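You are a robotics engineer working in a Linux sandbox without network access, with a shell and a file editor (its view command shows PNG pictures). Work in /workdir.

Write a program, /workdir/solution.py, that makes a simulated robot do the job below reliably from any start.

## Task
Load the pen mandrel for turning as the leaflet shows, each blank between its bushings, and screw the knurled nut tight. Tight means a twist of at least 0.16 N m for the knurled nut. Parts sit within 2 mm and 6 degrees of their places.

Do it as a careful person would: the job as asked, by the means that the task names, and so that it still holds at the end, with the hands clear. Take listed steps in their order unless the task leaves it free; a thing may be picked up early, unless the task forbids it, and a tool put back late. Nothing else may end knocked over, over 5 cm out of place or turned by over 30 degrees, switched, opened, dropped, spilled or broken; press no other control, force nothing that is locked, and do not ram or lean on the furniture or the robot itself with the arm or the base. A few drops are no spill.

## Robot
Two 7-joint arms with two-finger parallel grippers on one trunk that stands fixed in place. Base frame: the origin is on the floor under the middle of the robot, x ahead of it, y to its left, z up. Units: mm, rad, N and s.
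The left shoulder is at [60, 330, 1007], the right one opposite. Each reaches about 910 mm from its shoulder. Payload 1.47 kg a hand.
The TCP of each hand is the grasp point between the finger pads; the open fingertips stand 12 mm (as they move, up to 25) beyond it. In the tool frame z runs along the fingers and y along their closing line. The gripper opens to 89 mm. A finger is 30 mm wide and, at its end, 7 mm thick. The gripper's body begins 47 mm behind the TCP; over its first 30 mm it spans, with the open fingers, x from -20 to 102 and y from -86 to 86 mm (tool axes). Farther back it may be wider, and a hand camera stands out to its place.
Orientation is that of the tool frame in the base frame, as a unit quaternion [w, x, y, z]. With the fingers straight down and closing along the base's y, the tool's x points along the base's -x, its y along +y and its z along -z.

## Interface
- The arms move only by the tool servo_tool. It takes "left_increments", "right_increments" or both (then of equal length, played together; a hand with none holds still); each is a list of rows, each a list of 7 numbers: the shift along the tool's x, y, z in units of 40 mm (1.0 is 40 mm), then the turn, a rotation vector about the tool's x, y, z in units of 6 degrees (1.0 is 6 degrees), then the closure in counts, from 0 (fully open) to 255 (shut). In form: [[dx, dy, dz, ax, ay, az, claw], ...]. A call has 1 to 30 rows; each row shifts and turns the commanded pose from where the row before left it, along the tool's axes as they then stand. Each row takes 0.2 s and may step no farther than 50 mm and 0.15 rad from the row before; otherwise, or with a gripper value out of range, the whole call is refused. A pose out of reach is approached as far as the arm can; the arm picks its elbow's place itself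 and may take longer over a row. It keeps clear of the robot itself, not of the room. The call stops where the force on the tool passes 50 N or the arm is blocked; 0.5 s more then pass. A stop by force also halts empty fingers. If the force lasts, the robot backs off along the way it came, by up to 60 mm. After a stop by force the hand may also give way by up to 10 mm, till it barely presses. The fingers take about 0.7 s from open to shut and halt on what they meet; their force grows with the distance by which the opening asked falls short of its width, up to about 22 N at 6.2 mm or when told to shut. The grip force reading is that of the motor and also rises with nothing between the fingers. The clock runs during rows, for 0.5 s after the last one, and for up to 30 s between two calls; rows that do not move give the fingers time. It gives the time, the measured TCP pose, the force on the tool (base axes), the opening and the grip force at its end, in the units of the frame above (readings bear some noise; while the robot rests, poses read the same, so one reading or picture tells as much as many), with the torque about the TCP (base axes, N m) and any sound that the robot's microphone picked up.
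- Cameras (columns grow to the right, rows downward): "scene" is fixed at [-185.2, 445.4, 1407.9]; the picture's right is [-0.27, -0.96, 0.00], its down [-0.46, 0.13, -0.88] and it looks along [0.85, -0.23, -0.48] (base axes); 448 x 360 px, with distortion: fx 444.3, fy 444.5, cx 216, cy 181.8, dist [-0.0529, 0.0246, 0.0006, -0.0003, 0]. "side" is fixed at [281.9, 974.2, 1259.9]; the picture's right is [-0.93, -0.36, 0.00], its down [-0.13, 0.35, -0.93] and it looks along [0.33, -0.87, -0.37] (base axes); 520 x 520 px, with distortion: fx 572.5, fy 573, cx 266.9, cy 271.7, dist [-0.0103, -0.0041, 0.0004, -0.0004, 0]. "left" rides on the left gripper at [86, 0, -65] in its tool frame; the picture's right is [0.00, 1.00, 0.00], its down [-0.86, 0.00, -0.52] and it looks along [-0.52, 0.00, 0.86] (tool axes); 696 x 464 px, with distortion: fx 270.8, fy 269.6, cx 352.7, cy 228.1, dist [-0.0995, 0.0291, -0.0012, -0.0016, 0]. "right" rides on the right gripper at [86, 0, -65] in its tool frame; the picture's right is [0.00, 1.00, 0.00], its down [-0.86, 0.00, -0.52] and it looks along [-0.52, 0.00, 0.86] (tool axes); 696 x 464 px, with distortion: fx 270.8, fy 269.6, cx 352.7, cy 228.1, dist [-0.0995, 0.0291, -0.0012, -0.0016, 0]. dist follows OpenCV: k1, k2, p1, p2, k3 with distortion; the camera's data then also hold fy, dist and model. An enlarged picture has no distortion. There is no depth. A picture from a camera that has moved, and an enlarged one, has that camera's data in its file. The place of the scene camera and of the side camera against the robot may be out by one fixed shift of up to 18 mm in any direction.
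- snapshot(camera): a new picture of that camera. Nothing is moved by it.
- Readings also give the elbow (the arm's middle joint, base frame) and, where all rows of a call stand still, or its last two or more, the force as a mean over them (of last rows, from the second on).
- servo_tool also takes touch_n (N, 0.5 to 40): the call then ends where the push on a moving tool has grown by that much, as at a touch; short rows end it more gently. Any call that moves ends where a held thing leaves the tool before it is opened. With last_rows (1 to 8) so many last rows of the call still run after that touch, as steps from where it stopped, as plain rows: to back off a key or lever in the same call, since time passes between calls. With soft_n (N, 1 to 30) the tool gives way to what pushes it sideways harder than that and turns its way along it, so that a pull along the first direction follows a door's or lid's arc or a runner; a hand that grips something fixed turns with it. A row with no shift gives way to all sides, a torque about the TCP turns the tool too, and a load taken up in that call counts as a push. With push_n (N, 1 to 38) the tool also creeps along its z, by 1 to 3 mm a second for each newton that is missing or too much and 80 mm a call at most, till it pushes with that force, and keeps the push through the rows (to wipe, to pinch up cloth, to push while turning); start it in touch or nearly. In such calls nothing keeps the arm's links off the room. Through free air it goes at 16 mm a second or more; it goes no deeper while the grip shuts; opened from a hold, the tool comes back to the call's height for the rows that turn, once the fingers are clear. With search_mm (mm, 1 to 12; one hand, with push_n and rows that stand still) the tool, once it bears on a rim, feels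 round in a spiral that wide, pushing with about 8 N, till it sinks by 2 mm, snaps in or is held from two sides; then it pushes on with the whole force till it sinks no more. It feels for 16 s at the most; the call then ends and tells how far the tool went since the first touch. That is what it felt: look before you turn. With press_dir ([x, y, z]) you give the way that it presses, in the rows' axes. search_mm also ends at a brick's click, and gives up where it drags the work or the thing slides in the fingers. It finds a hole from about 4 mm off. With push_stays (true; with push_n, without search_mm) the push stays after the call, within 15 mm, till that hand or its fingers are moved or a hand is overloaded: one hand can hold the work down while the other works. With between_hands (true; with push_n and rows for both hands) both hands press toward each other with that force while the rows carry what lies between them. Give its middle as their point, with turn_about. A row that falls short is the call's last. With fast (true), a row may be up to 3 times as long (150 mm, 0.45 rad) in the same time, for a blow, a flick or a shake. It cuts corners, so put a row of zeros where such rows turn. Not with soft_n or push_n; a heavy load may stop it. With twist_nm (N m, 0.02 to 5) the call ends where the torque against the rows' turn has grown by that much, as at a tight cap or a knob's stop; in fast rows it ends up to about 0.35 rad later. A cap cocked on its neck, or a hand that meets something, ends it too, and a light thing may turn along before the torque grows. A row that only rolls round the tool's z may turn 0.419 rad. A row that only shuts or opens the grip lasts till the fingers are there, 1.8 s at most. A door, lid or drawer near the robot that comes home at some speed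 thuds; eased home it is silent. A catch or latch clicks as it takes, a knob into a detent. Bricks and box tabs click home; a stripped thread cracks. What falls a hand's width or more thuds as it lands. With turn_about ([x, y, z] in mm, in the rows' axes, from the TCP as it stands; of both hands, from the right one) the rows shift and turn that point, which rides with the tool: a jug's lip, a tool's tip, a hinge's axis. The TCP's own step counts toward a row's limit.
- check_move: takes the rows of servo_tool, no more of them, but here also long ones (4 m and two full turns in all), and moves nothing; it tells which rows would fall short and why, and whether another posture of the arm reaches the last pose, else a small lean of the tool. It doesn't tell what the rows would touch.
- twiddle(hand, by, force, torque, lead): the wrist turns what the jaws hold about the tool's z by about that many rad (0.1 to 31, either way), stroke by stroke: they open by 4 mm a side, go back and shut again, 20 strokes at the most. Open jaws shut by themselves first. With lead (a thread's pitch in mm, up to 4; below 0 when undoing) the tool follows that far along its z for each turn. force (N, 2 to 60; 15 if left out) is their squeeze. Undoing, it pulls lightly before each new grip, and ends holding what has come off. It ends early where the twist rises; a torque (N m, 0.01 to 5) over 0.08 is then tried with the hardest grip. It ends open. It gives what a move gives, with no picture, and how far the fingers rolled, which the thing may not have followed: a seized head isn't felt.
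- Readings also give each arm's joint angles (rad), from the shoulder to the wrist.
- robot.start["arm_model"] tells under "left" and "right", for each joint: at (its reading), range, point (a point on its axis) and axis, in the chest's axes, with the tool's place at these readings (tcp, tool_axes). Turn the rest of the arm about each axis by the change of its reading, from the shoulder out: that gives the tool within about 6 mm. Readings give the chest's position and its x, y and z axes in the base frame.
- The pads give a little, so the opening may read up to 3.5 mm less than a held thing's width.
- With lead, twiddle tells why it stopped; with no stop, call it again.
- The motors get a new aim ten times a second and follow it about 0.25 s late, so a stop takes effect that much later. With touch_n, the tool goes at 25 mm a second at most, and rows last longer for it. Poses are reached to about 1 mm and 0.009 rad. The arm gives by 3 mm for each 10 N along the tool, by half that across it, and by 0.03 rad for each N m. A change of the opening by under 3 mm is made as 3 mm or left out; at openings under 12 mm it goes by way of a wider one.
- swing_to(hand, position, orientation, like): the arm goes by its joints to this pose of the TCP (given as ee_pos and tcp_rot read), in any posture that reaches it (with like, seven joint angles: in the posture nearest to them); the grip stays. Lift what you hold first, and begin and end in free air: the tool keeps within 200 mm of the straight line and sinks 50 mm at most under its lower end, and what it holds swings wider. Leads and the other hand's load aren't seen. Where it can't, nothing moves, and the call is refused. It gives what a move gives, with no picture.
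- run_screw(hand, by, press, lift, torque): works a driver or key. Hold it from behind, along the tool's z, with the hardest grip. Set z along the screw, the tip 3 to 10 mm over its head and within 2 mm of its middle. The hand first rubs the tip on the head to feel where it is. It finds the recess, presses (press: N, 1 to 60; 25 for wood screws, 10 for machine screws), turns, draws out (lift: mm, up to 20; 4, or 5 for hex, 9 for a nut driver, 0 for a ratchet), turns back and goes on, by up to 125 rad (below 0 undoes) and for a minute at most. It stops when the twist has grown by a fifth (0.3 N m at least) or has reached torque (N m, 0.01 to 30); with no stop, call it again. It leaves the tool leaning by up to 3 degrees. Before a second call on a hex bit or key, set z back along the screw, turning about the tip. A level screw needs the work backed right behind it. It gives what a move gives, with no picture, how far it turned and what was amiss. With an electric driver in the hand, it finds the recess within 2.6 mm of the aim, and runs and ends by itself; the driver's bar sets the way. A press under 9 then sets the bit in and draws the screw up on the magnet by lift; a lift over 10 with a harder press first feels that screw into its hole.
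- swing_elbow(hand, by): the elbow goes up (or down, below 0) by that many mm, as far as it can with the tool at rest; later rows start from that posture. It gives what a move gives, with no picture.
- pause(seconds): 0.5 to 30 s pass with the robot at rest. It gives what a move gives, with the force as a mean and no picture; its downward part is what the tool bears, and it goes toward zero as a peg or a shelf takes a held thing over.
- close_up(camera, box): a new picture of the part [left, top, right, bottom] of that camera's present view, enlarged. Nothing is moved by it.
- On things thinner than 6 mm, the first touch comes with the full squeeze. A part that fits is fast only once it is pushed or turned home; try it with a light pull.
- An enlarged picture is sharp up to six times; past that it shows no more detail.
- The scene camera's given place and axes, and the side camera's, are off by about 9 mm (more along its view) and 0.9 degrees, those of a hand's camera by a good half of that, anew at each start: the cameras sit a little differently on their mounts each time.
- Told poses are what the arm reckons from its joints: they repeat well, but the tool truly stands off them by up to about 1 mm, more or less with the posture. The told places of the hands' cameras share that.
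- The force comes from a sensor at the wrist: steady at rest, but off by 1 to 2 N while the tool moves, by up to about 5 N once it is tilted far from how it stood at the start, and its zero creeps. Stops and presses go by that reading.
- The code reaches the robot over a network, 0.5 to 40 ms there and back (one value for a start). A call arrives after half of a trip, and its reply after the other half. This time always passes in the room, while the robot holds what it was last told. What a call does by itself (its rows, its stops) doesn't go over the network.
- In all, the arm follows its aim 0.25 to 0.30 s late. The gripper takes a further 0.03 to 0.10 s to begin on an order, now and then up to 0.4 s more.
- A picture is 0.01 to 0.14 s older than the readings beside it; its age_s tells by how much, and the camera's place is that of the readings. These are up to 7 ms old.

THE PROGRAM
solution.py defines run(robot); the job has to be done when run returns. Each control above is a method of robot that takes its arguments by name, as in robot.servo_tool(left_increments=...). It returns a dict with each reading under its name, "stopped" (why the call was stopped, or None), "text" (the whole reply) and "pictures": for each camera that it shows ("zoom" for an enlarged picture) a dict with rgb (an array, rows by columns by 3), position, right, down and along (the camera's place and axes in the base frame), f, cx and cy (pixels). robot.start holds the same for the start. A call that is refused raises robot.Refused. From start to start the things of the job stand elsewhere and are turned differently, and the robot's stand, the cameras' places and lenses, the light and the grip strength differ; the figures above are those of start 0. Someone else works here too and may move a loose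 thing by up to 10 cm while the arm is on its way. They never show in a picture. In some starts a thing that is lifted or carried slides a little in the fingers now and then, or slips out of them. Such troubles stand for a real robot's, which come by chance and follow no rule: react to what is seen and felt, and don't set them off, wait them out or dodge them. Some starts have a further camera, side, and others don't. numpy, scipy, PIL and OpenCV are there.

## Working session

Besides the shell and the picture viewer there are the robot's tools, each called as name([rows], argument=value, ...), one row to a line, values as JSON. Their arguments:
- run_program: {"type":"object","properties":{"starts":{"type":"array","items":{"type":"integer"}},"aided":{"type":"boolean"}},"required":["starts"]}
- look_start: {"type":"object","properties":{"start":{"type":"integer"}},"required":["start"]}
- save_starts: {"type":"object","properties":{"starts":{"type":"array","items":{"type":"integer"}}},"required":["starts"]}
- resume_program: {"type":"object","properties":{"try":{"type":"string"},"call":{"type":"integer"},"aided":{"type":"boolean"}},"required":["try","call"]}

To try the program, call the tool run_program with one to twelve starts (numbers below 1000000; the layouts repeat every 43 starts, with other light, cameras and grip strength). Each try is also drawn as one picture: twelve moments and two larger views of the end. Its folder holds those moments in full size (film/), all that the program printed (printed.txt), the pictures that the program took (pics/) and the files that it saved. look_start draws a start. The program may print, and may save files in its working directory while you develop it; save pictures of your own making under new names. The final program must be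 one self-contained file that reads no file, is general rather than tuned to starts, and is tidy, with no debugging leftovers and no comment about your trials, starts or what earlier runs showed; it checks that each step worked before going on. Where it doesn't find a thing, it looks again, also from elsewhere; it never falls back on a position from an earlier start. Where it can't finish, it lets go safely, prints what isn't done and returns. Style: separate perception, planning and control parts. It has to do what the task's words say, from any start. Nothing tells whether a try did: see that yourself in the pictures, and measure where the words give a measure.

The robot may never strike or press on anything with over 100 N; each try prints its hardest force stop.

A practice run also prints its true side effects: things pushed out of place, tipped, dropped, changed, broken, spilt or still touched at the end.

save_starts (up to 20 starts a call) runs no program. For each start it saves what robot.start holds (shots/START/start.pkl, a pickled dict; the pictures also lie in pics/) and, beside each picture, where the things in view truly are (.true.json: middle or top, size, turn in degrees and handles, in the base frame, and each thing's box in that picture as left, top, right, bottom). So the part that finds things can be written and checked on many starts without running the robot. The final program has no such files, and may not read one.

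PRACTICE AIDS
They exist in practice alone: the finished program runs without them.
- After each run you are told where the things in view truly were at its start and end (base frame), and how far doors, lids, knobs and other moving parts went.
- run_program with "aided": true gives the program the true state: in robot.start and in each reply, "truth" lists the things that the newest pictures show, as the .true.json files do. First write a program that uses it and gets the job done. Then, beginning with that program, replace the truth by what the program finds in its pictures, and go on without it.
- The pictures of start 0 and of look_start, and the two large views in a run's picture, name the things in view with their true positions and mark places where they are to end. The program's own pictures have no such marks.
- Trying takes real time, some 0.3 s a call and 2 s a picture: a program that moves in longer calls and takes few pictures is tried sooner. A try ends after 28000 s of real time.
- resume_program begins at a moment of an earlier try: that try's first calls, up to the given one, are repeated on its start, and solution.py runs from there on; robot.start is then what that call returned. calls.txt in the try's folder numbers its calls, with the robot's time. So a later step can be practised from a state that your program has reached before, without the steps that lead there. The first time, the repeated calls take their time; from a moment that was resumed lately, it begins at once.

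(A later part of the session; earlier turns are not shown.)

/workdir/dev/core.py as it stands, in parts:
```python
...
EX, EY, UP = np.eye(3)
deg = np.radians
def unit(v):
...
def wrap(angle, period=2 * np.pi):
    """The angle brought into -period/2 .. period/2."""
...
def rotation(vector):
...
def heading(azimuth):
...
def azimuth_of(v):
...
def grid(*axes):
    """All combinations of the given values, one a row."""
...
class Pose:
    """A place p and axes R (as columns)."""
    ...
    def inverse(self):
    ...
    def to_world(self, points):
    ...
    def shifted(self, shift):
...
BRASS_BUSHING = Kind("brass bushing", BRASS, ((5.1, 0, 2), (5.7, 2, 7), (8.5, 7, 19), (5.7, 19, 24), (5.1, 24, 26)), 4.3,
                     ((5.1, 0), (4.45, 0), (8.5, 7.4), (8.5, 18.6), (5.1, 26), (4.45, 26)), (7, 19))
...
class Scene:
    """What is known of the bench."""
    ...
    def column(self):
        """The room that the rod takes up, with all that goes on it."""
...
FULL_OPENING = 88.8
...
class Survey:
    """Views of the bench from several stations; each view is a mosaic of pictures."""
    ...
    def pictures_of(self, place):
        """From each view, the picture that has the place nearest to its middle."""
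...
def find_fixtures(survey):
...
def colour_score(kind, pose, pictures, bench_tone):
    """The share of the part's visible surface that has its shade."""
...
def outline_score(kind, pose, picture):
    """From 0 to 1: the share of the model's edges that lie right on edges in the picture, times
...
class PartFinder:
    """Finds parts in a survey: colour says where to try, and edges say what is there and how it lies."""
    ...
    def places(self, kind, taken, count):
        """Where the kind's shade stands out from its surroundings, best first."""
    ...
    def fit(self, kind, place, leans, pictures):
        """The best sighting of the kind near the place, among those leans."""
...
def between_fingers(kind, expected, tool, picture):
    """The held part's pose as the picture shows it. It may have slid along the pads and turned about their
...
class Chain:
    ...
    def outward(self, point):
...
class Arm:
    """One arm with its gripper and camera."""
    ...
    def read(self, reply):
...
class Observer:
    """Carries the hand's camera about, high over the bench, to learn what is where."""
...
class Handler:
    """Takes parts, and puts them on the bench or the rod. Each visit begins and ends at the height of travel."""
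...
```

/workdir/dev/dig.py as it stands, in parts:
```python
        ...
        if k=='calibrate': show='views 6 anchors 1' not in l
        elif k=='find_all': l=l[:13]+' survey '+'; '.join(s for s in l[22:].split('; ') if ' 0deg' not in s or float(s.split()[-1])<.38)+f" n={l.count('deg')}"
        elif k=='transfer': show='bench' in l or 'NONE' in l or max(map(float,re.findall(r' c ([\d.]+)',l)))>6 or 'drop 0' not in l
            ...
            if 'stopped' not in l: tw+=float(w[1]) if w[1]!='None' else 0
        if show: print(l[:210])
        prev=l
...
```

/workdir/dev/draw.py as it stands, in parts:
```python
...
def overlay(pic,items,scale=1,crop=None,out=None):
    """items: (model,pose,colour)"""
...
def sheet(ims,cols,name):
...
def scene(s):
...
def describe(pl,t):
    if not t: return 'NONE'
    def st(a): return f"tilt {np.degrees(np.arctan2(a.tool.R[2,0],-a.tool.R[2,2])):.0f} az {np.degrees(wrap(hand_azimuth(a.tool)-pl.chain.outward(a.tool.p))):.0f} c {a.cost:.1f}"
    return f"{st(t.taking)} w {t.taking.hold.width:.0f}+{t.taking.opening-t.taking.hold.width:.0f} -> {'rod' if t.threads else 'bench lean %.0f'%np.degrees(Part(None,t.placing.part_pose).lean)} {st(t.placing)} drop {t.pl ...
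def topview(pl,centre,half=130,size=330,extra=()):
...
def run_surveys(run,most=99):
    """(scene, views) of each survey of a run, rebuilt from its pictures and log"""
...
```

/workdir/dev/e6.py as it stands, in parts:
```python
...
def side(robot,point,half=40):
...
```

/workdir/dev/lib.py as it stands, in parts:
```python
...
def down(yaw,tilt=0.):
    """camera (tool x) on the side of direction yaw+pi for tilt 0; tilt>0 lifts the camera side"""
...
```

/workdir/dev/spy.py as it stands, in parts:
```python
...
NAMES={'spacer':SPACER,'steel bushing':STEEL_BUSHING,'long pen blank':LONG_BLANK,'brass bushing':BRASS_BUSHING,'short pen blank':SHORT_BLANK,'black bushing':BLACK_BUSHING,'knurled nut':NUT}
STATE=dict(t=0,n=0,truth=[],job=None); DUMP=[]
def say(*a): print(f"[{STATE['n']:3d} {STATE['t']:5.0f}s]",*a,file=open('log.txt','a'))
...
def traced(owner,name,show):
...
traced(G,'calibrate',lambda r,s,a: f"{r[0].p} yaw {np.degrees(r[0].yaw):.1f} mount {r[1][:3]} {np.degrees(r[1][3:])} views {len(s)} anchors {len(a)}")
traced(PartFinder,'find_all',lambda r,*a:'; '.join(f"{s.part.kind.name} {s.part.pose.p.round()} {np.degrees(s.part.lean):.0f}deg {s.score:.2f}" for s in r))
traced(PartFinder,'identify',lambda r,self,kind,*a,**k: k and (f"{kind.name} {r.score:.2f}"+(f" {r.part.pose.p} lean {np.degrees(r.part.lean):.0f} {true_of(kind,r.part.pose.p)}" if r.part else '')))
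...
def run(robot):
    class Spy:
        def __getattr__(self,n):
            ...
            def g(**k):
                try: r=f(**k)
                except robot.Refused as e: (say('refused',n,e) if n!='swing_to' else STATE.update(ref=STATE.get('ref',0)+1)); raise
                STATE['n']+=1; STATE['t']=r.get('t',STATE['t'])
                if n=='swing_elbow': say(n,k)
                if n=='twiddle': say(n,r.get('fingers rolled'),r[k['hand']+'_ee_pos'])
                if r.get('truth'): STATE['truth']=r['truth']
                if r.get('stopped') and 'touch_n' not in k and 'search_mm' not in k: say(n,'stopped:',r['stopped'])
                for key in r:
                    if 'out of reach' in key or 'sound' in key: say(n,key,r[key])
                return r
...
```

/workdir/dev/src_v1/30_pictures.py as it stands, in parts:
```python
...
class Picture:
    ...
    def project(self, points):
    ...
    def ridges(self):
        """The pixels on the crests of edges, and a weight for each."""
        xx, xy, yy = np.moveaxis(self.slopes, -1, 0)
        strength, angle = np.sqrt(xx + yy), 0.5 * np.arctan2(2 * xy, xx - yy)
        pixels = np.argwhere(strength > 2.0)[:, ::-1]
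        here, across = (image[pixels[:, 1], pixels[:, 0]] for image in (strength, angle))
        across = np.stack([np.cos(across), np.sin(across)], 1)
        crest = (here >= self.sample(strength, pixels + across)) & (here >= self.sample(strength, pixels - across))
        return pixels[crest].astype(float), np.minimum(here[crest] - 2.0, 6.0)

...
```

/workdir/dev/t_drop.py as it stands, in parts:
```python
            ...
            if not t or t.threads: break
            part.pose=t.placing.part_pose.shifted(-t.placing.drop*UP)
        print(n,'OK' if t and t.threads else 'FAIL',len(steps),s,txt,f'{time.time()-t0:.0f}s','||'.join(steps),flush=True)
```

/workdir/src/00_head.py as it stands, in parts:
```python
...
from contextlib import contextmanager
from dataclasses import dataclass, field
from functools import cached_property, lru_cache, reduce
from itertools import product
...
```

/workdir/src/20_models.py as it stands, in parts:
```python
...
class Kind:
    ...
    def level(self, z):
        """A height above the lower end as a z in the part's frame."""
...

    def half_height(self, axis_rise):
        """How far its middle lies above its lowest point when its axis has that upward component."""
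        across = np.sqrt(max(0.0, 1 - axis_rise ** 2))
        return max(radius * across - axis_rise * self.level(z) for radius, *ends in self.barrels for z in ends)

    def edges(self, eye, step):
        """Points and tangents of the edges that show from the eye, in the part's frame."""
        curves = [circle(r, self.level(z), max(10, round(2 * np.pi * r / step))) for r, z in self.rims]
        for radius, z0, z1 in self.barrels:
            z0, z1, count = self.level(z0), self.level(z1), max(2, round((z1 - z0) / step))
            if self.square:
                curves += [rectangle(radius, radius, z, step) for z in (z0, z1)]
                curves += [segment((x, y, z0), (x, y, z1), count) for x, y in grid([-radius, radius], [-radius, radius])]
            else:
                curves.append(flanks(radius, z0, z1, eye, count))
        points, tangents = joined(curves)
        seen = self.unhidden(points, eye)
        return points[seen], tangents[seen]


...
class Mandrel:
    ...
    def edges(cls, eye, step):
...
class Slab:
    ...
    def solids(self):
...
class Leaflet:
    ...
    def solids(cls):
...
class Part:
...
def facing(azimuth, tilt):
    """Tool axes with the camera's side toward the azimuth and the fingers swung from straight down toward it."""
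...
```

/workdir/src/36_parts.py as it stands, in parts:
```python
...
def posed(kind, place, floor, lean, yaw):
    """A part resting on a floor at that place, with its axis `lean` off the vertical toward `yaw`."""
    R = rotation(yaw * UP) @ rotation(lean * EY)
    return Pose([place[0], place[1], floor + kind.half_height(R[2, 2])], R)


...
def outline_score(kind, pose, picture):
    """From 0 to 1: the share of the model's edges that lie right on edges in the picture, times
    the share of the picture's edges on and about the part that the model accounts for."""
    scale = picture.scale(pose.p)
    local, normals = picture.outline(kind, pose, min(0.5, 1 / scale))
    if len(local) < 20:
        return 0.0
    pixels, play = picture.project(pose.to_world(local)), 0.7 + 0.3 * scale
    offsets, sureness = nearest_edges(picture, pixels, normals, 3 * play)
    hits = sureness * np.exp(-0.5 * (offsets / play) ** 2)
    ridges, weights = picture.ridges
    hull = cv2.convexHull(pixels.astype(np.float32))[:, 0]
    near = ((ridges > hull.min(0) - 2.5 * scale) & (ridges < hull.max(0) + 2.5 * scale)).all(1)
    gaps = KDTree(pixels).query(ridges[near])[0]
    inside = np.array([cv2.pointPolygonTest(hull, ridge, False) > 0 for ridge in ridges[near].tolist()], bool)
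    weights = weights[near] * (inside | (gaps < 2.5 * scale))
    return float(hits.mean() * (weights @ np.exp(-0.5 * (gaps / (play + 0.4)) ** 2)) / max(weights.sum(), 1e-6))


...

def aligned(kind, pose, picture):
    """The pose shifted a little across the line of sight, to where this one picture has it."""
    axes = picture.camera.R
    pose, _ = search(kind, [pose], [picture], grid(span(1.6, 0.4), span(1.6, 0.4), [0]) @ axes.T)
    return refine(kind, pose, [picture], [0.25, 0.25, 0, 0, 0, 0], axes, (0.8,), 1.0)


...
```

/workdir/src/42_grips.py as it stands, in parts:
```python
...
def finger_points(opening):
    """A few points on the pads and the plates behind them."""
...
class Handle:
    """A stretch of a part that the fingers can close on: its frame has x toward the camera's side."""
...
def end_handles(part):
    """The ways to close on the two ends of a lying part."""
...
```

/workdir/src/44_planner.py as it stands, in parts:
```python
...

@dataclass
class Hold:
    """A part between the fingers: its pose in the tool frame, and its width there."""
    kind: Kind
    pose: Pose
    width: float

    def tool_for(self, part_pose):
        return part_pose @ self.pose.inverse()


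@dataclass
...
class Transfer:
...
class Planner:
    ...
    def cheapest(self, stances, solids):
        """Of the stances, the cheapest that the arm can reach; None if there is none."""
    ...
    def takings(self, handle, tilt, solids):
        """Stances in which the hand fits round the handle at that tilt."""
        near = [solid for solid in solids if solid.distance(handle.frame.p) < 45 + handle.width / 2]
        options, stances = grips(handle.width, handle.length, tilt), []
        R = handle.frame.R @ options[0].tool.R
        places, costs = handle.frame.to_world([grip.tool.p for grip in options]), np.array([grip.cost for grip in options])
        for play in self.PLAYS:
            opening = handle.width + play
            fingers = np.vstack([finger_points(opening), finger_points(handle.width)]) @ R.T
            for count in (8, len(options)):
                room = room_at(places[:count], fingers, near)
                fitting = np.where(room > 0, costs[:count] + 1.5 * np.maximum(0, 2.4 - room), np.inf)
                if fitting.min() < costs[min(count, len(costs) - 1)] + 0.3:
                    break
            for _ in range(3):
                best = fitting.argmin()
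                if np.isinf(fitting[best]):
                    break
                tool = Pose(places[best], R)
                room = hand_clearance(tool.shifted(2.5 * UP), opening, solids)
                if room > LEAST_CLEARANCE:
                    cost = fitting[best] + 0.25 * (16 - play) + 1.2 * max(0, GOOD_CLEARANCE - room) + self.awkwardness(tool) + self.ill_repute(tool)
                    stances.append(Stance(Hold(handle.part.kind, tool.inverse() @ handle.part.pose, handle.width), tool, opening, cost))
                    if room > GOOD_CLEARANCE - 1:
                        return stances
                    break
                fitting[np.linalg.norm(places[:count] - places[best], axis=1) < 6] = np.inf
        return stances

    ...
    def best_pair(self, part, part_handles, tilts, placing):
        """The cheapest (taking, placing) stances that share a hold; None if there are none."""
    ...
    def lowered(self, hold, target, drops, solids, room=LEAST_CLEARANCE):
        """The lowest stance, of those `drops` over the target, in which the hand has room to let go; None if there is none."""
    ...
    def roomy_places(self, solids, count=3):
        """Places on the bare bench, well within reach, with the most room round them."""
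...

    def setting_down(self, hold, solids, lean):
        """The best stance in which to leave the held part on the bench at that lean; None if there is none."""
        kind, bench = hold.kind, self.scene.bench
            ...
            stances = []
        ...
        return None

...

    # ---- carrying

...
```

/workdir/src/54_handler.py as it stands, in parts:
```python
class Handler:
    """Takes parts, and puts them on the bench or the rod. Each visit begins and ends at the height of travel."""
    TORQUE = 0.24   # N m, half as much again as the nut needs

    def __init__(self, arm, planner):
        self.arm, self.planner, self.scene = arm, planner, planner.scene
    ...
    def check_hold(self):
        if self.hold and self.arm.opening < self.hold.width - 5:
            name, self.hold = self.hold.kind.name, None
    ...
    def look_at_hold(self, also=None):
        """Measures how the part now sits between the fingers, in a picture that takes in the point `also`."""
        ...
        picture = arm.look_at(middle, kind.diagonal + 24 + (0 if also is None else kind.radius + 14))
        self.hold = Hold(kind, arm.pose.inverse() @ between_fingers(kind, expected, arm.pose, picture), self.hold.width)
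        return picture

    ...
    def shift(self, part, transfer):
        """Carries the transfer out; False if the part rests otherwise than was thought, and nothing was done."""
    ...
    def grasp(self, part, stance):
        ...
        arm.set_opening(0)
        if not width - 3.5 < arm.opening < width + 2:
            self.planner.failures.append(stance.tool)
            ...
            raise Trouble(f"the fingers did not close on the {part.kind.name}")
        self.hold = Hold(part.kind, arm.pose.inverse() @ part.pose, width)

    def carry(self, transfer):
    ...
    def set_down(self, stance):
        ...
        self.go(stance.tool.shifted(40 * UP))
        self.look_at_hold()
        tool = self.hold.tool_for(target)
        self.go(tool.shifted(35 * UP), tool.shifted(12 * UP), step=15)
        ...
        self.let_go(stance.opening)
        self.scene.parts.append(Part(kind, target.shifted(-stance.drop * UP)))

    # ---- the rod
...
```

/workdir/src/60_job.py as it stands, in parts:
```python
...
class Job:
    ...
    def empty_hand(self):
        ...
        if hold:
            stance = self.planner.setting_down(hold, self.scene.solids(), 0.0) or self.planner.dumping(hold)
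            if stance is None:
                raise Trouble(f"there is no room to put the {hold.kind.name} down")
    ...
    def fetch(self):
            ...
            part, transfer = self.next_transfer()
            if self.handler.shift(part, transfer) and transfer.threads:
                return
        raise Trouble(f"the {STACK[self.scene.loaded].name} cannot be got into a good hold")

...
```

View /workdir/v/a.png

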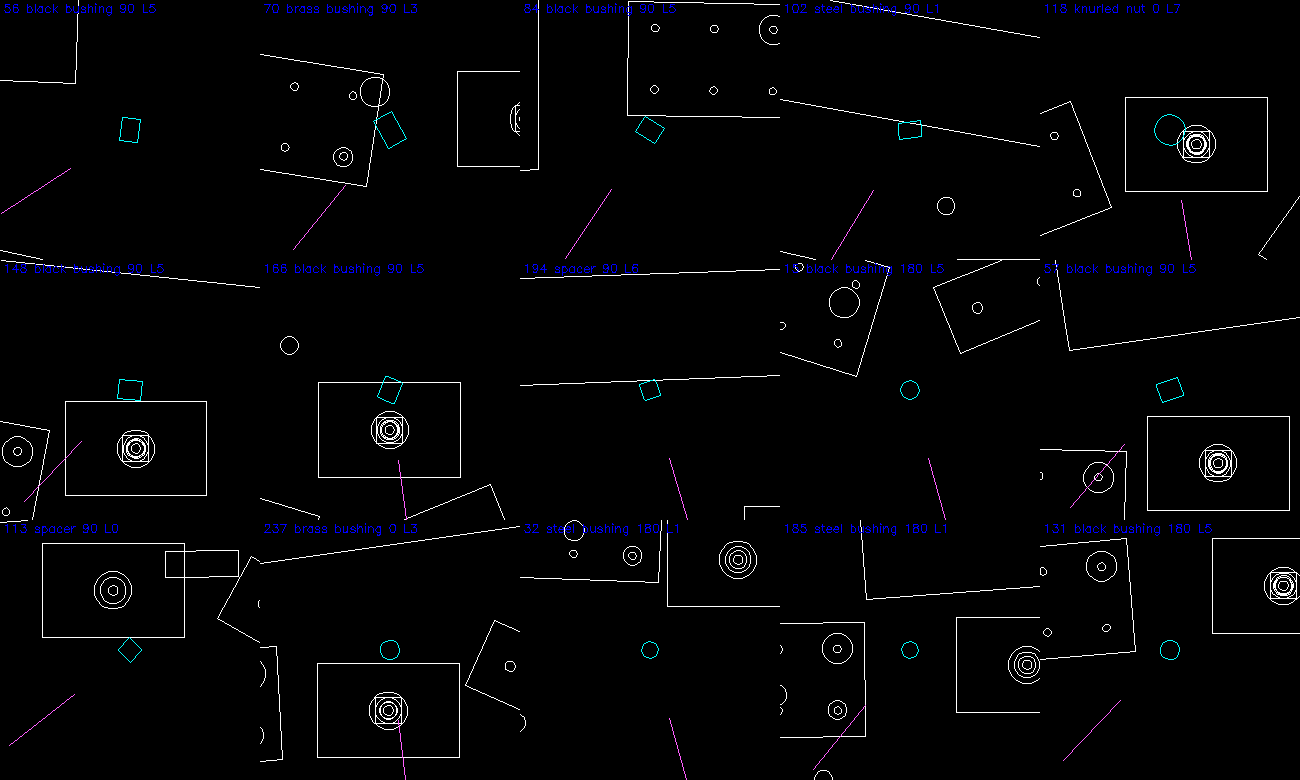

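```bash
cd /workdir && cp -r src dev/src_v2 && python3 - <<'E'
def sub(p,*pairs):
    s=open(p).read()
    for a,b in pairs:
        assert s.count(a)==1,(p,a,s.count(a)); s=s.replace(a,b)
    open(p,'w').write(s)
def cut(p,a,b,new):
    s=open(p).read(); i=s.index(a); j=s.index(b,i); open(p,'w').write(s[:i]+new+s[j:])
open('dev/ed.py','w').write('''def sub(p,*pairs):
    p='/workdir/src/'+p; s=open(p).read()
    for a,b in pairs:
        assert s.count(a)==1,(p,a,s.count(a)); s=s.replace(a,b)
    open(p,'w').write(s)
def cut(p,a,b,new):
    p='/workdir/src/'+p; s=open(p).read(); i=s.index(a); j=s.index(b,i) if b else len(s); open(p,'w').write(s[:i]+new+s[j:])
''')
E
cd dev && python3 - <<'E'
from ed import *
cut('20_models.py','    def half_height(self, axis_rise):','    def edges(self, eye, step):\n        """Points and tangents','''    def extent(self, direction):
        """How far it reaches from its middle in a direction of its own frame."""
        x, y, z = direction
        across = abs(x) + abs(y) if self.square else np.hypot(x, y)
        return max(radius * across + z * self.level(end) for radius, *ends in self.barrels for end in ends)

    def rested(self, place, floor, R):
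        """Its pose with these axes, on a floor at that place."""
        return Pose([place[0], place[1], floor + self.extent(-R[2])], R)

''')
sub('36_parts.py',('''    R = rotation(yaw * UP) @ rotation(lean * EY)
    return Pose([place[0], place[1], floor + kind.half_height(R[2, 2])], R)
''','''    return kind.rested(place, floor, rotation(yaw * UP) @ rotation(lean * EY))
'''))
sub('42_grips.py',('''    width: float
    length: float


def handles''','''    width: float
    length: float
    loose: bool = False     # the part may turn as the fingers close


def handles'''))
s=open('/workdir/src/42_grips.py').read()
s+='''

def loose_handles(part):
    """The ways to close on the part from any side."""
    kind, found = part.kind, []
    for spin, roll in deg(grid(range(0, 360, 20), [0, -25, 25])):
        frame = Pose(part.pose.p, rotation(spin * UP) @ rotation(roll * EX))
        half = max(kind.extent(side * frame.R[:, 1] @ part.pose.R) for side in (-1, 1))
        found.append(Handle(part, frame, 2 * round(half), min(2 * kind.radius, kind.length), loose=True))
    return found
'''
open('/workdir/src/42_grips.py','w').write(s)
sub('44_planner.py',('''    pose: Pose
    width: float

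    def tool_for''','''    pose: Pose
    width: float
    loose: bool = False     # the pose and the width are only roughly known

    def tool_for'''),
('''            fingers = np.vstack([finger_points(opening), finger_points(handle.width)]) @ R.T
''','''            fingers = np.vstack([finger_points(opening), finger_points(handle.length if handle.loose else handle.width)]) @ R.T
'''),
('''                    stances.append(Stance(Hold(handle.part.kind, tool.inverse() @ handle.part.pose, handle.width), tool, opening, cost))
''','''                    hold = Hold(handle.part.kind, tool.inverse() @ handle.part.pose, handle.width, handle.loose)
                    stances.append(Stance(hold, tool, opening, cost + handle.loose * 0.2 * (handle.width - handle.length)))
'''))
cut('44_planner.py','    def setting_down(self','    # ---- carrying','''    def setting_down(self, hold, solids, attitudes, drops):
        """The best stance in which to leave the held part on the bench with one of these sets of axes,
        turned about the vertical at will; None if there is none."""
        kind = hold.kind
        for place in self.roomy_places(solids):
            stances = []
            for R, yaw in product(attitudes, np.arange(0, 2 * np.pi, deg(30))):
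                part = Part(kind, kind.rested(place, self.scene.bench, rotation(yaw * UP) @ R))
                stance = self.lowered(hold, part.pose, drops, solids)
                if stance:
                    next_turn = abs(wrap(azimuth_of(part.axis) - self.chain.outward(place))) * np.sin(part.lean)
                    stance.cost += 0.8 * stance.drop + 0.8 * next_turn * (not kind.reversible) + 8 * abs(wrap(part.lean, np.pi / 2))
                    stances.append(stance)
            best = self.cheapest(stances, solids)
            if best or not stances:
                return best
        return None

    def standing(self, hold, solids):
        return self.setting_down(hold, solids, [squared(hold)], self.DROPS)

    def laying(self, hold, solids):
        """A round part may be let go a little short of lying flat."""
        leans = deg([90] if hold.kind.square else [90, 105])
        attitudes = [rotation(lean * EY) @ rotation(turn * UP) @ squared(hold) for lean, turn in grid(leans, [0, np.pi])]
        return self.setting_down(hold, solids, attitudes, self.DROPS)

    def dumping(self, hold, solids, R=None):
        """Anyhow: with these axes of the part, or else with the fingers pointing down."""
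        return self.setting_down(hold, solids, [facing(0, deg(20)) @ hold.pose.R if R is None else R], range(0, 40, 3))

    def transfer(self, part):
        """Onto the rod if that can be done in one go, else a step toward it; None if the part cannot be taken."""
        def plan(part_handles, placing, threads=False):
            pair = self.best_pair(part, part_handles, self.THREADING_TILTS if threads else self.OTHER_TILTS, placing)
            return pair and Transfer(*pair, threads)

        direct = plan(handles(part), self.threading, threads=True)
        if direct and direct.cost < self.STRAINED:
            return direct
        for part_handles, placing in ((handles(part), self.standing), (handles(part) + end_handles(part), self.laying)):
            detour = plan(part_handles, placing)
            if detour and not (direct and direct.cost < detour.cost + 4):
                return detour
        return direct or plan(loose_handles(part), partial(self.dumping, R=part.pose.R))

''')
sub('44_planner.py',('''@dataclass
class Stance:''','''def squared(hold):
    """The held part's axes when it is upright and turned so that the fingers close along y, if they can."""
    closing, along = hold.pose.R[1], hold.pose.R[2]
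    return rotation((np.pi / 2 - azimuth_of(closing) if abs(closing[2]) < 0.7 else -azimuth_of(-along)) * UP)


@dataclass
class Stance:'''))
sub('00_head.py',('lru_cache, reduce','lru_cache, partial, reduce'))
sub('54_handler.py',('self.arm.opening < self.hold.width - 5:','self.arm.opening < self.EMPTY:'),
('''    TORQUE = 0.24   # N m, half as much again as the nut needs
''','''    TORQUE = 0.24   # N m, half as much again as the nut needs
    EMPTY = 5.0     # an opening less than any part leaves
'''),
('''        if not width - 3.5 < arm.opening < width + 2:''','''        if not (self.EMPTY if stance.hold.loose else width - 3.5) < arm.opening < width + 2:'''),
('''        self.hold = Hold(part.kind, arm.pose.inverse() @ part.pose, width)
''','''        self.hold = replace(stance.hold, pose=arm.pose.inverse() @ part.pose)
'''),
('''        self.hold = Hold(kind, arm.pose.inverse() @ between_fingers(kind, expected, arm.pose, picture), self.hold.width)
''','''        self.hold = replace(self.hold, pose=arm.pose.inverse() @ between_fingers(kind, expected, arm.pose, picture))
'''),
('''        self.look_at_hold()
        tool = self.hold.tool_for(target)''','''        if not self.hold.loose:
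            self.look_at_hold()
        tool = self.hold.tool_for(target)'''),
('''        self.scene.parts.append(Part(kind, target.shifted(-stance.drop * UP)))
''','''        self.scene.parts.append(Part(kind, kind.rested(target.p, self.scene.bench, toppled(target.R))))
'''))
sub('00_head.py',('import dataclass, field','import dataclass, field, replace'))
sub('36_parts.py',('''def aligned(kind''','''def toppled(R):
    """The nearest axes with which a part stands or lies flat."""
    tipping = wrap(np.arccos(np.clip(R[2, 2], -1, 1)), np.pi / 2)
    return rotation(-tipping * heading(azimuth_of(R[:, 2]) + np.pi / 2)) @ R


def aligned(kind'''))
sub('60_job.py',('''            stance = self.planner.setting_down(hold, self.scene.solids(), 0.0) or self.planner.dumping(hold)
''','''            solids = self.scene.solids()
            stance = self.planner.standing(hold, solids) or self.planner.dumping(hold, solids)
'''),
('''            if self.handler.shift(part, transfer) and transfer.threads:
                return
''','''            if self.handler.shift(part, transfer):
                if transfer.threads:
                    return
                self.observer.unconfirmed[self.scene.parts[-1]] = 1.0
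'''))
E
sed -i 's/part.pose=t.placing.part_pose.shifted(-t.placing.drop\*UP)/q=t.placing.part_pose; part.pose=part.kind.rested(q.p,pl.scene.bench,toppled(q.R))/' t_drop.py t_plan.py
sed -i 's/+{t.taking.opening-t.taking.hold.width:.0f} ->/+{t.taking.opening-t.taking.hold.width:.0f}{'"'"' LOOSE roll %.0f'"'"'%np.degrees(np.arcsin(t.taking.tool.R[2,1])) if t.taking.hold.loose else '"''"'} ->/' draw.py spy.py
grep -n half_height ../src/*; ./build.sh dev/spy.py;  time (python3 t_drop.py - 4 30 32 56 70 84 102 118 148 152 166 176  > /tmp/r0 2>&1 &  python3 t_drop.py - 194 15 43 57 101 113 131 141 185 213 237 > /tmp/r1 2>&1; wait); cat /tmp/r0 /tmp/r1 | cut -c1-400
```

```text
4 OK 2 122 knurled nut lean 180 floor 0 free gap 9 at [-26.  61.] dist 631 7s tilt -12 az 74 c 12.5 w 26+7 -> bench lean 105 tilt 63 az -14 c 2.4 drop 0||tilt -10 az -14 c 0.3 w 26+16 -> rod tilt 80 az -14 c 0.1 drop 0
30 OK 2 100 steel bushing lean 180 floor 18 free gap 0 at [-51.  33.] dist 591 9s tilt 62 az 3 c 0.2 w 14+16 -> bench lean 105 tilt -13 az 135 c 6.5 drop 3||tilt 0 az -43 c 0.5 w 14+16 -> rod tilt 90 az 79 c 2.0 drop 15
32 OK 2 126 steel bushing lean 180 floor 0 free gap 32 at [-75. -76.] dist 573 5s tilt 62 az -0 c 0.1 w 14+16 -> bench lean 105 tilt -13 az -137 c 6.5 drop 3||tilt -0 az 41 c 0.5 w 14+16 -> rod tilt 90 az -54 c 1.9 drop 0
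56 OK 2 91 black bushing lean 90 floor 0 free gap 53 at [275.  55.] dist 855 21s tilt 56 az 12 c 1.7 w 24+16 LOOSE roll 0 -> bench lean 90 tilt 56 az 105 c 1.6 drop 0||tilt -0 az -37 c 0.4 w 16+16 -> rod tilt 90 az -60 c 0.6 drop 0
70 OK 2 113 brass bushing lean 90 floor 0 contact gap 0 at [-117.   -9.] dist 515 6s tilt 0 az -65 c 5.7 w 26+16 LOOSE roll 0 -> bench lean 90 tilt -0 az 14 c 0.1 drop 0||tilt -0 az -30 c 0.3 w 17+16 -> rod tilt 90 az -60 c 0.6 drop 0
84 OK 2 117 black bushing lean 90 floor 0 contact gap 1 at [-237. -102.] dist 371 4s tilt 62 az 29 c 2.7 w 24+16 LOOSE roll 0 -> bench lean 90 tilt 62 az -7 c 1.0 drop 0||tilt -0 az 54 c 4.5 w 16+7 -> rod tilt 90 az -60 c 0.6 drop 0
102 OK 2 94 steel bushing lean 90 floor 0 contact gap 2 at [-100.  150.] dist 657 4s tilt -12 az -153 c 9.1 w 22+16 LOOSE roll 0 -> bench lean 90 tilt -12 az -93 c 1.1 drop 0||tilt 0 az 6 c 0.1 w 14+16 -> rod tilt 90 az 64 c 0.7 drop 0
118 FAIL 1 92 knurled nut lean 0 floor 18 free gap 0 at [-22.  12.] dist 648 13s NONE
148 OK 2 100 black bushing lean 90 floor 0 contact gap 1 at [-5. 50.] dist 635 4s tilt 0 az 37 c 12.8 w 24+7 LOOSE roll 25 -> bench lean 90 tilt -0 az 85 c 1.0 drop 0||tilt -0 az -4 c 0.1 w 16+16 -> rod tilt 90 az -60 c 0.6 drop 0
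152 OK 2 117 steel bushing lean 180 floor 0 free gap 12 at [-90. -38.] dist 512 31s tilt 62 az 103 c 1.7 w 14+16 -> bench lean 105 tilt -13 az -136 c 6.5 drop 3||tilt -0 az 42 c 0.5 w 14+16 -> rod tilt 90 az 79 c 2.0 drop 15
166 OK 2 128 black bushing lean 90 floor 18 free gap 0 at [ 0. 34.] dist 667 31s tilt 0 az -6 c 11.7 w 22+5 LOOSE roll -25 -> bench lean 90 tilt 0 az -138 c 1.7 drop 0||tilt 0 az 18 c 0.2 w 16+16 -> rod tilt 90 az -23 c 0.2 drop 0
176 OK 4 108 knurled nut lean 180 floor 0 free gap 3 at [-87. -36.] dist 619 12s tilt 35 az -36 c 12.7 w 26+5 LOOSE roll 0 -> bench lean 180 tilt 35 az 3 c 0.0 drop 0||tilt 62 az 3 c 1.3 w 26+16 -> bench lean 105 tilt -13 az 142 c 4.1 drop 0||tilt 15 az -37 c 0.5 w 26+16 -> bench lean 90 tilt 15 az -7 c 0.2 drop 0||tilt -0 az -7 c 0.1 w 26+16 -> rod tilt 90 az 8 c 0.1 drop 0
194 OK 2 128 spacer lean 90 floor 0 contact gap 2 at [-140.  139.] dist 799 7s tilt 56 az -16 c 4.2 w 18+16 LOOSE roll 0 -> bench lean 90 tilt 56 az 43 c 0.5 drop 0||tilt -0 az -28 c 0.3 w 15+16 -> rod tilt 90 az 23 c 0.2 drop 0
15 OK 2 128 black bushing lean 180 floor 0 free gap 39 at [ -42. -177.] dist 468 5s tilt 62 az 19 c 1.2 w 16+16 -> bench lean 105 tilt -13 az -137 c 5.3 drop 1.5||tilt -0 az 41 c 0.5 w 16+16 -> rod tilt 90 az -23 c 0.2 drop 0
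43 OK 2 98 black bushing lean 180 floor 0 free gap 4 at [  5. -52.] dist 574 5s tilt 62 az 53 c 3.5 w 16+16 -> bench lean 105 tilt -13 az -135 c 5.3 drop 1.5||tilt -0 az 43 c 0.5 w 16+16 -> rod tilt 90 az -45 c 0.5 drop 0
57 OK 2 89 black bushing lean 90 floor 0 free gap 11 at [-41.  62.] dist 621 9s tilt 0 az -145 c 3.8 w 24+16 LOOSE roll 0 -> bench lean 90 tilt 0 az 56 c 0.7 drop 0||tilt 0 az -9 c 0.1 w 16+16 -> rod tilt 90 az -60 c 0.6 drop 0
101 OK 3 90 knurled nut lean 180 floor 0 free gap 4 at [-79.  54.] dist 715 12s tilt 56 az -78 c 14.0 w 26+5 LOOSE roll 0 -> bench lean 180 tilt 56 az -49 c 0.5 drop 0||tilt 62 az -5 c 1.3 w 26+16 -> bench lean 105 tilt -13 az -137 c 4.1 drop 0||tilt 0 az 41 c 0.5 w 26+16 -> rod tilt 90 az 3 c 0.0 drop 0
113 OK 2 129 spacer lean 90 floor 0 contact gap 0 at [ 14. -50.] dist 581 4s tilt 62 az 48 c 6.4 w 20+16 LOOSE roll 0 -> bench lean 90 tilt 62 az -4 c 0.0 drop 0||tilt -0 az -44 c 0.5 w 15+16 -> rod tilt 90 az 79 c 2.0 drop 15
131 OK 2 97 black bushing lean 180 floor 0 free gap 21 at [-96. -54.] dist 497 12s tilt 62 az 67 c 1.5 w 16+16 -> bench lean 105 tilt -13 az -142 c 5.3 drop 1.5||tilt 0 az 36 c 0.4 w 16+16 -> rod tilt 90 az -45 c 0.5 drop 0
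141 OK 2 92 black bushing lean 180 floor 15 free gap 0 at [-76. -42.] dist 605 17s tilt 62 az -103 c 2.1 w 16+16 -> bench lean 105 tilt -13 az 142 c 5.3 drop 1.5||tilt -0 az -38 c 5.6 w 16+7 -> rod tilt 90 az -23 c 1.4 drop 15
185 OK 2 129 steel bushing lean 180 floor 0 free gap 31 at [-99.  13.] dist 545 8s tilt 62 az 49 c 0.6 w 14+16 -> bench lean 105 tilt -13 az 135 c 6.5 drop 3||tilt -0 az -43 c 0.5 w 14+16 -> rod tilt 90 az 64 c 0.7 drop 0
213 OK 2 104 black bushing lean 180 floor 18 free gap 0 at [ 28. -24.] dist 609 15s tilt 62 az 70 c 1.6 w 16+16 -> bench lean 105 tilt -13 az -135 c 5.3 drop 1.5||tilt 0 az 43 c 0.5 w 16+16 -> rod tilt 90 az -45 c 0.5 drop 0
237 OK 2 124 brass bushing lean 0 floor 0 free gap 3 at [ 1. 51.] dist 684 12s tilt 12 az -27 c 2.6 w 20+16 LOOSE roll 25 -> bench lean 0 tilt 12 az -12 c 0.1 drop 0||tilt 62 az 6 c 0.2 w 17+16 -> rod tilt 62 az -7 c 0.1 drop 0
real	2m28.532s
user	3m37.088s
sys	0m1.454s
```

```bash
cd /workdir && cat > dev/t8.py <<'E'
from draw import *
S=run_surveys('036_start310',5); ims=[]
for k,(M,views) in enumerate(S[2:5]):
    sc=Scene(M); sc.loaded=3; sv=Survey(views,sc); sc.fixtures=find_fixtures(sv); pf=PartFinder(sv)
    pl=pf.places(BRASS_BUSHING,[sc.column()],4); print([p.round() for p in pl])
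    p=np.array([637,-236,730.]); pics=sv.pictures_of(p); s=pf.fit(BRASS_BUSHING,p,(90,),pics)
    print(s.score,colour_score(BRASS_BUSHING,s.part.pose,pics,sv.bench_tone),[round(outline_score(BRASS_BUSHING,aligned(BRASS_BUSHING,s.part.pose,q),q),2) for q in pics])
    for q in pics[:3]: ims+=[overlay(q,[],crop=(s.part.pose.p,25),out=200),overlay(q,[(BRASS_BUSHING,s.part.pose,(0,255,0))],crop=(s.part.pose.p,25),out=200)]
sheet(ims,6,'a.png')
E
cd dev; python3 t8.py
```

```text
[array([ 635., -236.,  730.]), array([ 633., -114.,  730.]), array([ 647., -120.,  730.]), array([ 643., -102.,  730.])]
0.23477666142426126 0.723835289478302 [0.2, 0.23, 0.2, 0.31]
[array([ 637., -238.,  730.]), array([ 633., -116.,  730.]), array([833., 130., 730.]), array([ 631., -224.,  730.])]
0.2232131644825789 0.7005483508110046 [0.2, 0.19, 0.27]
[array([ 637., -238.,  730.]), array([ 633., -116.,  730.]), array([ 639., -102.,  730.]), array([ 639., -130.,  730.])]
0.2248900058265232 0.7084241509437561 [0.25, 0.16, 0.21, 0.27]
```

View /workdir/v/a.png

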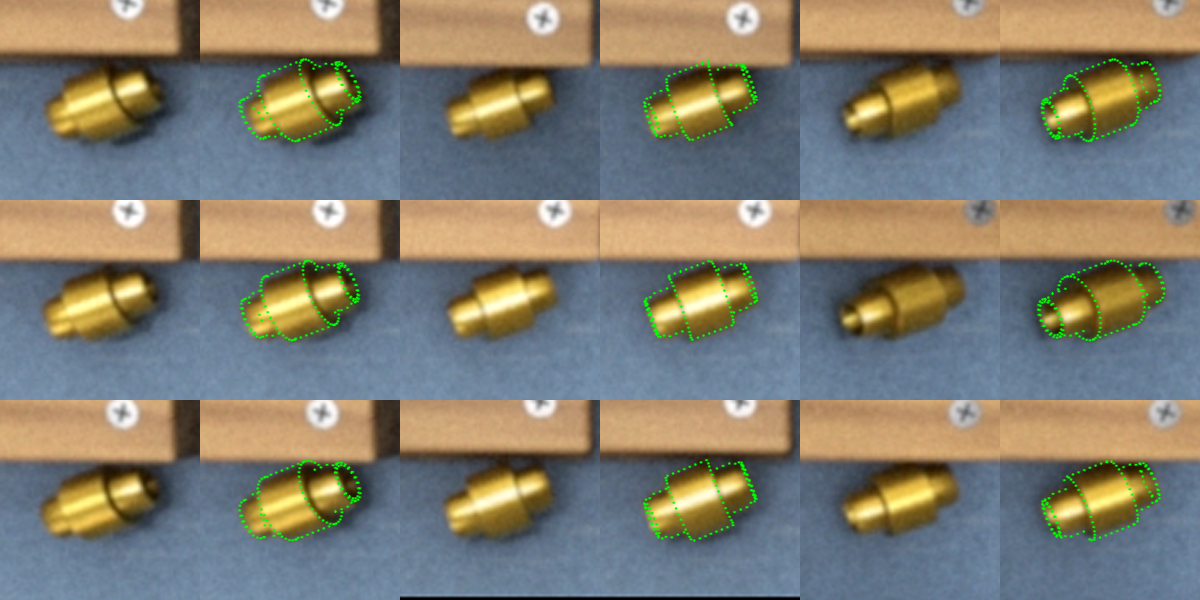

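```bash
cd /workdir/dev && python3 - <<'E'
from ed import *
sub('30_pictures.py',('''        """The pixels on the crests of edges, and a weight for each."""''','''        """The pixels on the crests of edges, and for each its normal and a weight."""'''),
('''        return pixels[crest].astype(float), np.minimum(here[crest] - 2.0, 6.0)''','''        return pixels[crest].astype(float), across[crest], np.minimum(here[crest] - 2.0, 6.0)'''))
sub('36_parts.py',('''    the share of the picture's edges on and about the part that the model accounts for."""''','''    the share of the picture's edges on and about the part that the model, or a gleam along it, accounts for."""'''),
('''    ridges, weights = picture.ridges
''','''    ridges, across, weights = picture.ridges
'''),
('''    weights = weights[near] * (inside | (gaps < 2.5 * scale))
    return float(hits.mean() * (weights @ np.exp(-0.5 * (gaps / (play + 0.4)) ** 2)) / max(weights.sum(), 1e-6))
''','''    explained = np.exp(-0.5 * (gaps / (play + 0.4)) ** 2)
    axis = (picture.project(pose.to_world(UP)) - picture.project(pose.p)) / scale
    gleam = inside * (not kind.square) * min(1.0, np.linalg.norm(axis) ** 2) * (np.abs(across[near] @ unit(axis)) < 0.3)
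    weights = weights[near] * (inside | (gaps < 2.5 * scale)) * (1 - 0.85 * gleam * (1 - explained))
    return float(hits.mean() * (weights @ explained) / max(weights.sum(), 1e-6))
'''))
E
cat > slip.py <<'E'

# fault injection (practice only): opens the fingers at a random row while a part is carried
INJ=dict(rng=None,left=None,tried={})
_grasp=Handler.grasp
def grasp(self,part,stance):
    _grasp(self,part,stance)
    if INJ['rng'] is None: INJ['rng']=np.random.default_rng(int(abs(self.scene.mandrel.p[0])*1000))
    k=self.scene.loaded; n=INJ['tried'][k]=INJ['tried'].get(k,0)+1
    INJ['left']=int(INJ['rng'].integers(2,SLIP_ROWS)) if INJ['rng'].random()<(SLIP_P if n==1 else .1) else None
Handler.grasp=grasp
_play=Arm.play
def play(self,rows,**o):
    h=STATE['job'].handler
    if h and h.hold and INJ['left'] is not None and not o and self.claw==255:
        k=INJ['left']
        if k<len(rows):
            INJ['left']=None; op=int(255*(1-(h.hold.width+12)/FULL_OPENING))
            _play(self,rows[:k]+[[0.]*6+[op]]*2); say('INJECT slip at',self.pose.p-h.scene.mandrel.p,'height',round(self.pose.p[2]-730))
            rows=[[0.]*6+[255]]*3+rows[k:]
        else: INJ['left']-=len(rows)
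    return _play(self,rows,**o)
Arm.play=play
SLIP_P,SLIP_ROWS=0.8,36
E
python3 - <<'E'
p='spy.py'; s=open(p).read()
s=s.replace("""traced(PartFinder,'find_all',lambda r,*a:'; '.join(f"{s.part.kind.name} {s.part.pose.p.round()} {np.degrees(s.part.lean):.0f}deg {s.score:.2f}" for s in r))""",
"""def off(s):
    c=[t for t in STATE.get('all',[]) if NAMES.get(t['name']) is s.part.kind]
    if not c: return ''
    t=min(c,key=lambda t:np.linalg.norm(s.part.pose.p-t['centre'])); e=np.linalg.norm(s.part.pose.p-t['centre']); a=abs(t['tilt']-np.degrees(s.part.lean))
    return f" WRONG({t['centre']} {t['tilt']}deg)" if e>5 or min(a,abs(180-a-2*min(t['tilt'],np.degrees(s.part.lean))) if s.part.kind.reversible else 99)>12 else ''
def missing(r,kinds):
    return ''.join(f"; MISSING {k.name} {[(t['centre'],t['tilt']) for t in STATE.get('all',[])[::-1] if NAMES.get(t['name']) is k][:2]} 9deg 0" for k in set(kinds) if sum(s.part.kind is k for s in r)<kinds.count(k))
traced(PartFinder,'find_all',lambda r,pf,kinds:'; '.join(f"{s.part.kind.name} {s.part.pose.p.round()}{off(s)} {np.degrees(s.part.lean):.0f}deg {s.score:.2f}" for s in r)+missing(r,kinds))
_survey=Observer.survey
def survey(self,pl): STATE['all']=[]; _survey(self,pl)
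Observer.survey=survey""")
s=s.replace("if r.get('truth'): STATE['truth']=r['truth']","if r.get('truth'): STATE['truth']=r['truth']; STATE['all']=[t for t in STATE.get('all',[]) if t not in r['truth']][-40:]+r['truth']")
open(p,'w').write(s)
p='dig.py'; s=open(p).read()
s=s.replace("if ' 0deg' not in s or","if 'WRONG' in s or ' 0deg' not in s or").replace("print(l[:210])","print(re.sub(r' +',' ',l)[:230])")
open(p,'w').write(s)
E
./build.sh dev/spy.py dev/slip.py; python3 t8.py
```

```text
[array([ 635., -236.,  730.]), array([ 633., -114.,  730.]), array([ 647., -120.,  730.]), array([ 643., -102.,  730.])]
0.2808015958571662 0.723835289478302 [0.25, 0.29, 0.24, 0.35]
[array([ 637., -238.,  730.]), array([ 633., -116.,  730.]), array([833., 130., 730.]), array([ 631., -224.,  730.])]
0.27420429120299805 0.7005483508110046 [0.25, 0.25, 0.32]
[array([ 637., -238.,  730.]), array([ 633., -116.,  730.]), array([ 639., -102.,  730.]), array([ 639., -130.,  730.])]
0.27199843657672257 0.7084241509437561 [0.31, 0.2, 0.27, 0.31]
```

run_program(starts=[311,312,313,314], aided=true)

```text
start 311: the program ran to its end; ended at 745 s after 383 calls; force stops 0; side effects: none; picture: runs/038_start311/film.png
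truly, at the start (base frame, mm): spacer middle [608.0, 281.0, 737.0], turned 170.0 degrees; steel bushing middle [489.0, 395.0, 754.0], turned -36.0 degrees; long pen blank middle [754.0, 230.0, 774.0], turned -79.0 degrees; brass bushing middle [530.0, 366.0, 758.0], turned -36.0 degrees; short pen blank middle [756.0, 191.0, 769.0], turned 126.0 degrees; black bushing middle [570.0, 336.0, 754.0], turned -36.0 degrees; spacer middle [758.0, 328.0, 737.0], turned -108.0 degrees; knurled nut middle [601.0, 378.0, 752.0], turned -36.0 degrees
truly, at the end (base frame, mm): spacer middle [663.0, 309.0, 771.0], turned 160.0 degrees; steel bushing middle [663.0, 309.0, 787.0], turned -102.0 degrees; long pen blank middle [663.0, 309.0, 819.0], turned -50.0 degrees; brass bushing middle [663.0, 310.0, 854.0], turned 87.0 degrees; short pen blank middle [663.0, 310.0, 884.0], turned 134.0 degrees; black bushing middle [663.0, 310.0, 910.0], turned -47.0 degrees; spacer middle [663.0, 310.0, 927.0], turned 177.0 degrees; knurled nut middle [663.0, 310.0, 942.0], turned 175.0 degrees
The mandrel is loaded and its nut is tight.

start 312: the program ran to its end; ended at 752 s after 383 calls; force stops 0; side effects: none; picture: runs/038_start312/film.png
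truly, at the start (base frame, mm): spacer middle [590.0, 334.0, 737.0], turned 57.0 degrees; steel bushing middle [471.0, 463.0, 754.0], turned -127.0 degrees; long pen blank middle [719.0, 212.0, 741.0], turned 179.0 degrees; brass bushing middle [494.0, 423.0, 758.0], turned -41.0 degrees; short pen blank middle [713.0, 85.0, 769.0], turned -84.0 degrees; black bushing middle [532.0, 390.0, 754.0], turned -41.0 degrees; spacer middle [635.0, 451.0, 737.0], turned 6.0 degrees; knurled nut middle [566.0, 430.0, 752.0], turned -41.0 degrees
truly, at the end (base frame, mm): spacer middle [663.0, 309.0, 771.0], turned 43.0 degrees; steel bushing middle [663.0, 310.0, 787.0], turned -81.0 degrees; long pen blank middle [663.0, 310.0, 819.0], turned -45.0 degrees; brass bushing middle [663.0, 310.0, 854.0], turned -75.0 degrees; short pen blank middle [663.0, 310.0, 884.0], turned -47.0 degrees; black bushing middle [663.0, 310.0, 910.0], turned -32.0 degrees; spacer middle [663.0, 310.0, 927.0], turned 21.0 degrees; knurled nut middle [663.0, 310.0, 942.0], turned -163.0 degrees
The mandrel is loaded and its nut is tight.

start 313: the program ran to its end; ended at 941 s after 529 calls; force stops 0; side effects: none; picture: runs/038_start313/film.png
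truly, at the start (base frame, mm): spacer middle [501.0, 521.0, 737.0], turned -94.0 degrees; steel bushing middle [442.0, 385.0, 754.0], turned -40.0 degrees; long pen blank middle [618.0, 196.0, 741.0], turned 45.0 degrees; brass bushing middle [480.0, 353.0, 758.0], turned -40.0 degrees; short pen blank middle [738.0, 146.0, 769.0], turned -30.0 degrees; black bushing middle [518.0, 321.0, 754.0], turned -40.0 degrees; spacer middle [787.0, 244.0, 737.0], turned 51.0 degrees; knurled nut middle [552.0, 361.0, 752.0], turned -40.0 degrees; kit tray middle [363.0, 624.0, 748.0], turned -45.0 degrees; bushing board middle [497.0, 373.0, 743.0], turned -40.0 degrees
truly, at the end (base frame, mm): spacer middle [663.0, 310.0, 927.0], turned -140.0 degrees; steel bushing middle [664.0, 310.0, 787.0], turned -87.0 degrees; long pen blank middle [664.0, 310.0, 819.0], turned 45.0 degrees; brass bushing middle [663.0, 310.0, 854.0], turned -36.0 degrees; short pen blank middle [663.0, 310.0, 884.0], turned 45.0 degrees; black bushing middle [663.0, 310.0, 910.0], turned -40.0 degrees; spacer middle [663.0, 309.0, 771.0], turned 101.0 degrees; knurled nut middle [663.0, 310.0, 942.0], turned -12.0 degrees
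The mandrel is loaded and its nut is tight.

start 314: the program ran to its end; ended at 841 s after 460 calls; force stops 0; side effects: none; picture: runs/038_start314/film.png
truly, at the start (base frame, mm): spacer middle [709.0, 354.0, 737.0], turned -63.0 degrees; steel bushing middle [452.0, 429.0, 754.0], turned -61.0 degrees; long pen blank middle [698.0, 139.0, 774.0], turned 38.0 degrees; brass bushing middle [493.0, 397.0, 758.0], turned -32.0 degrees; short pen blank middle [767.0, 110.0, 769.0], turned -12.0 degrees; black bushing middle [501.0, 342.0, 754.0], turned -61.0 degrees; spacer middle [657.0, 408.0, 737.0], turned -59.0 degrees; knurled nut middle [547.0, 367.0, 752.0], turned -61.0 degrees
truly, at the end (base frame, mm): spacer middle [663.0, 310.0, 927.0], turned 57.0 degrees; steel bushing middle [663.0, 310.0, 787.0], turned -95.0 degrees; long pen blank middle [664.0, 309.0, 819.0], turned 45.0 degrees; brass bushing middle [663.0, 310.0, 854.0], turned -86.0 degrees; short pen blank middle [663.0, 310.0, 884.0], turned 45.0 degrees; black bushing middle [663.0, 310.0, 910.0], turned -137.0 degrees; spacer middle [664.0, 309.0, 771.0], turned -47.0 degrees; knurled nut middle [663.0, 310.0, 942.0], turned 146.0 degrees
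The mandrel is loaded and its nut is tight.
```

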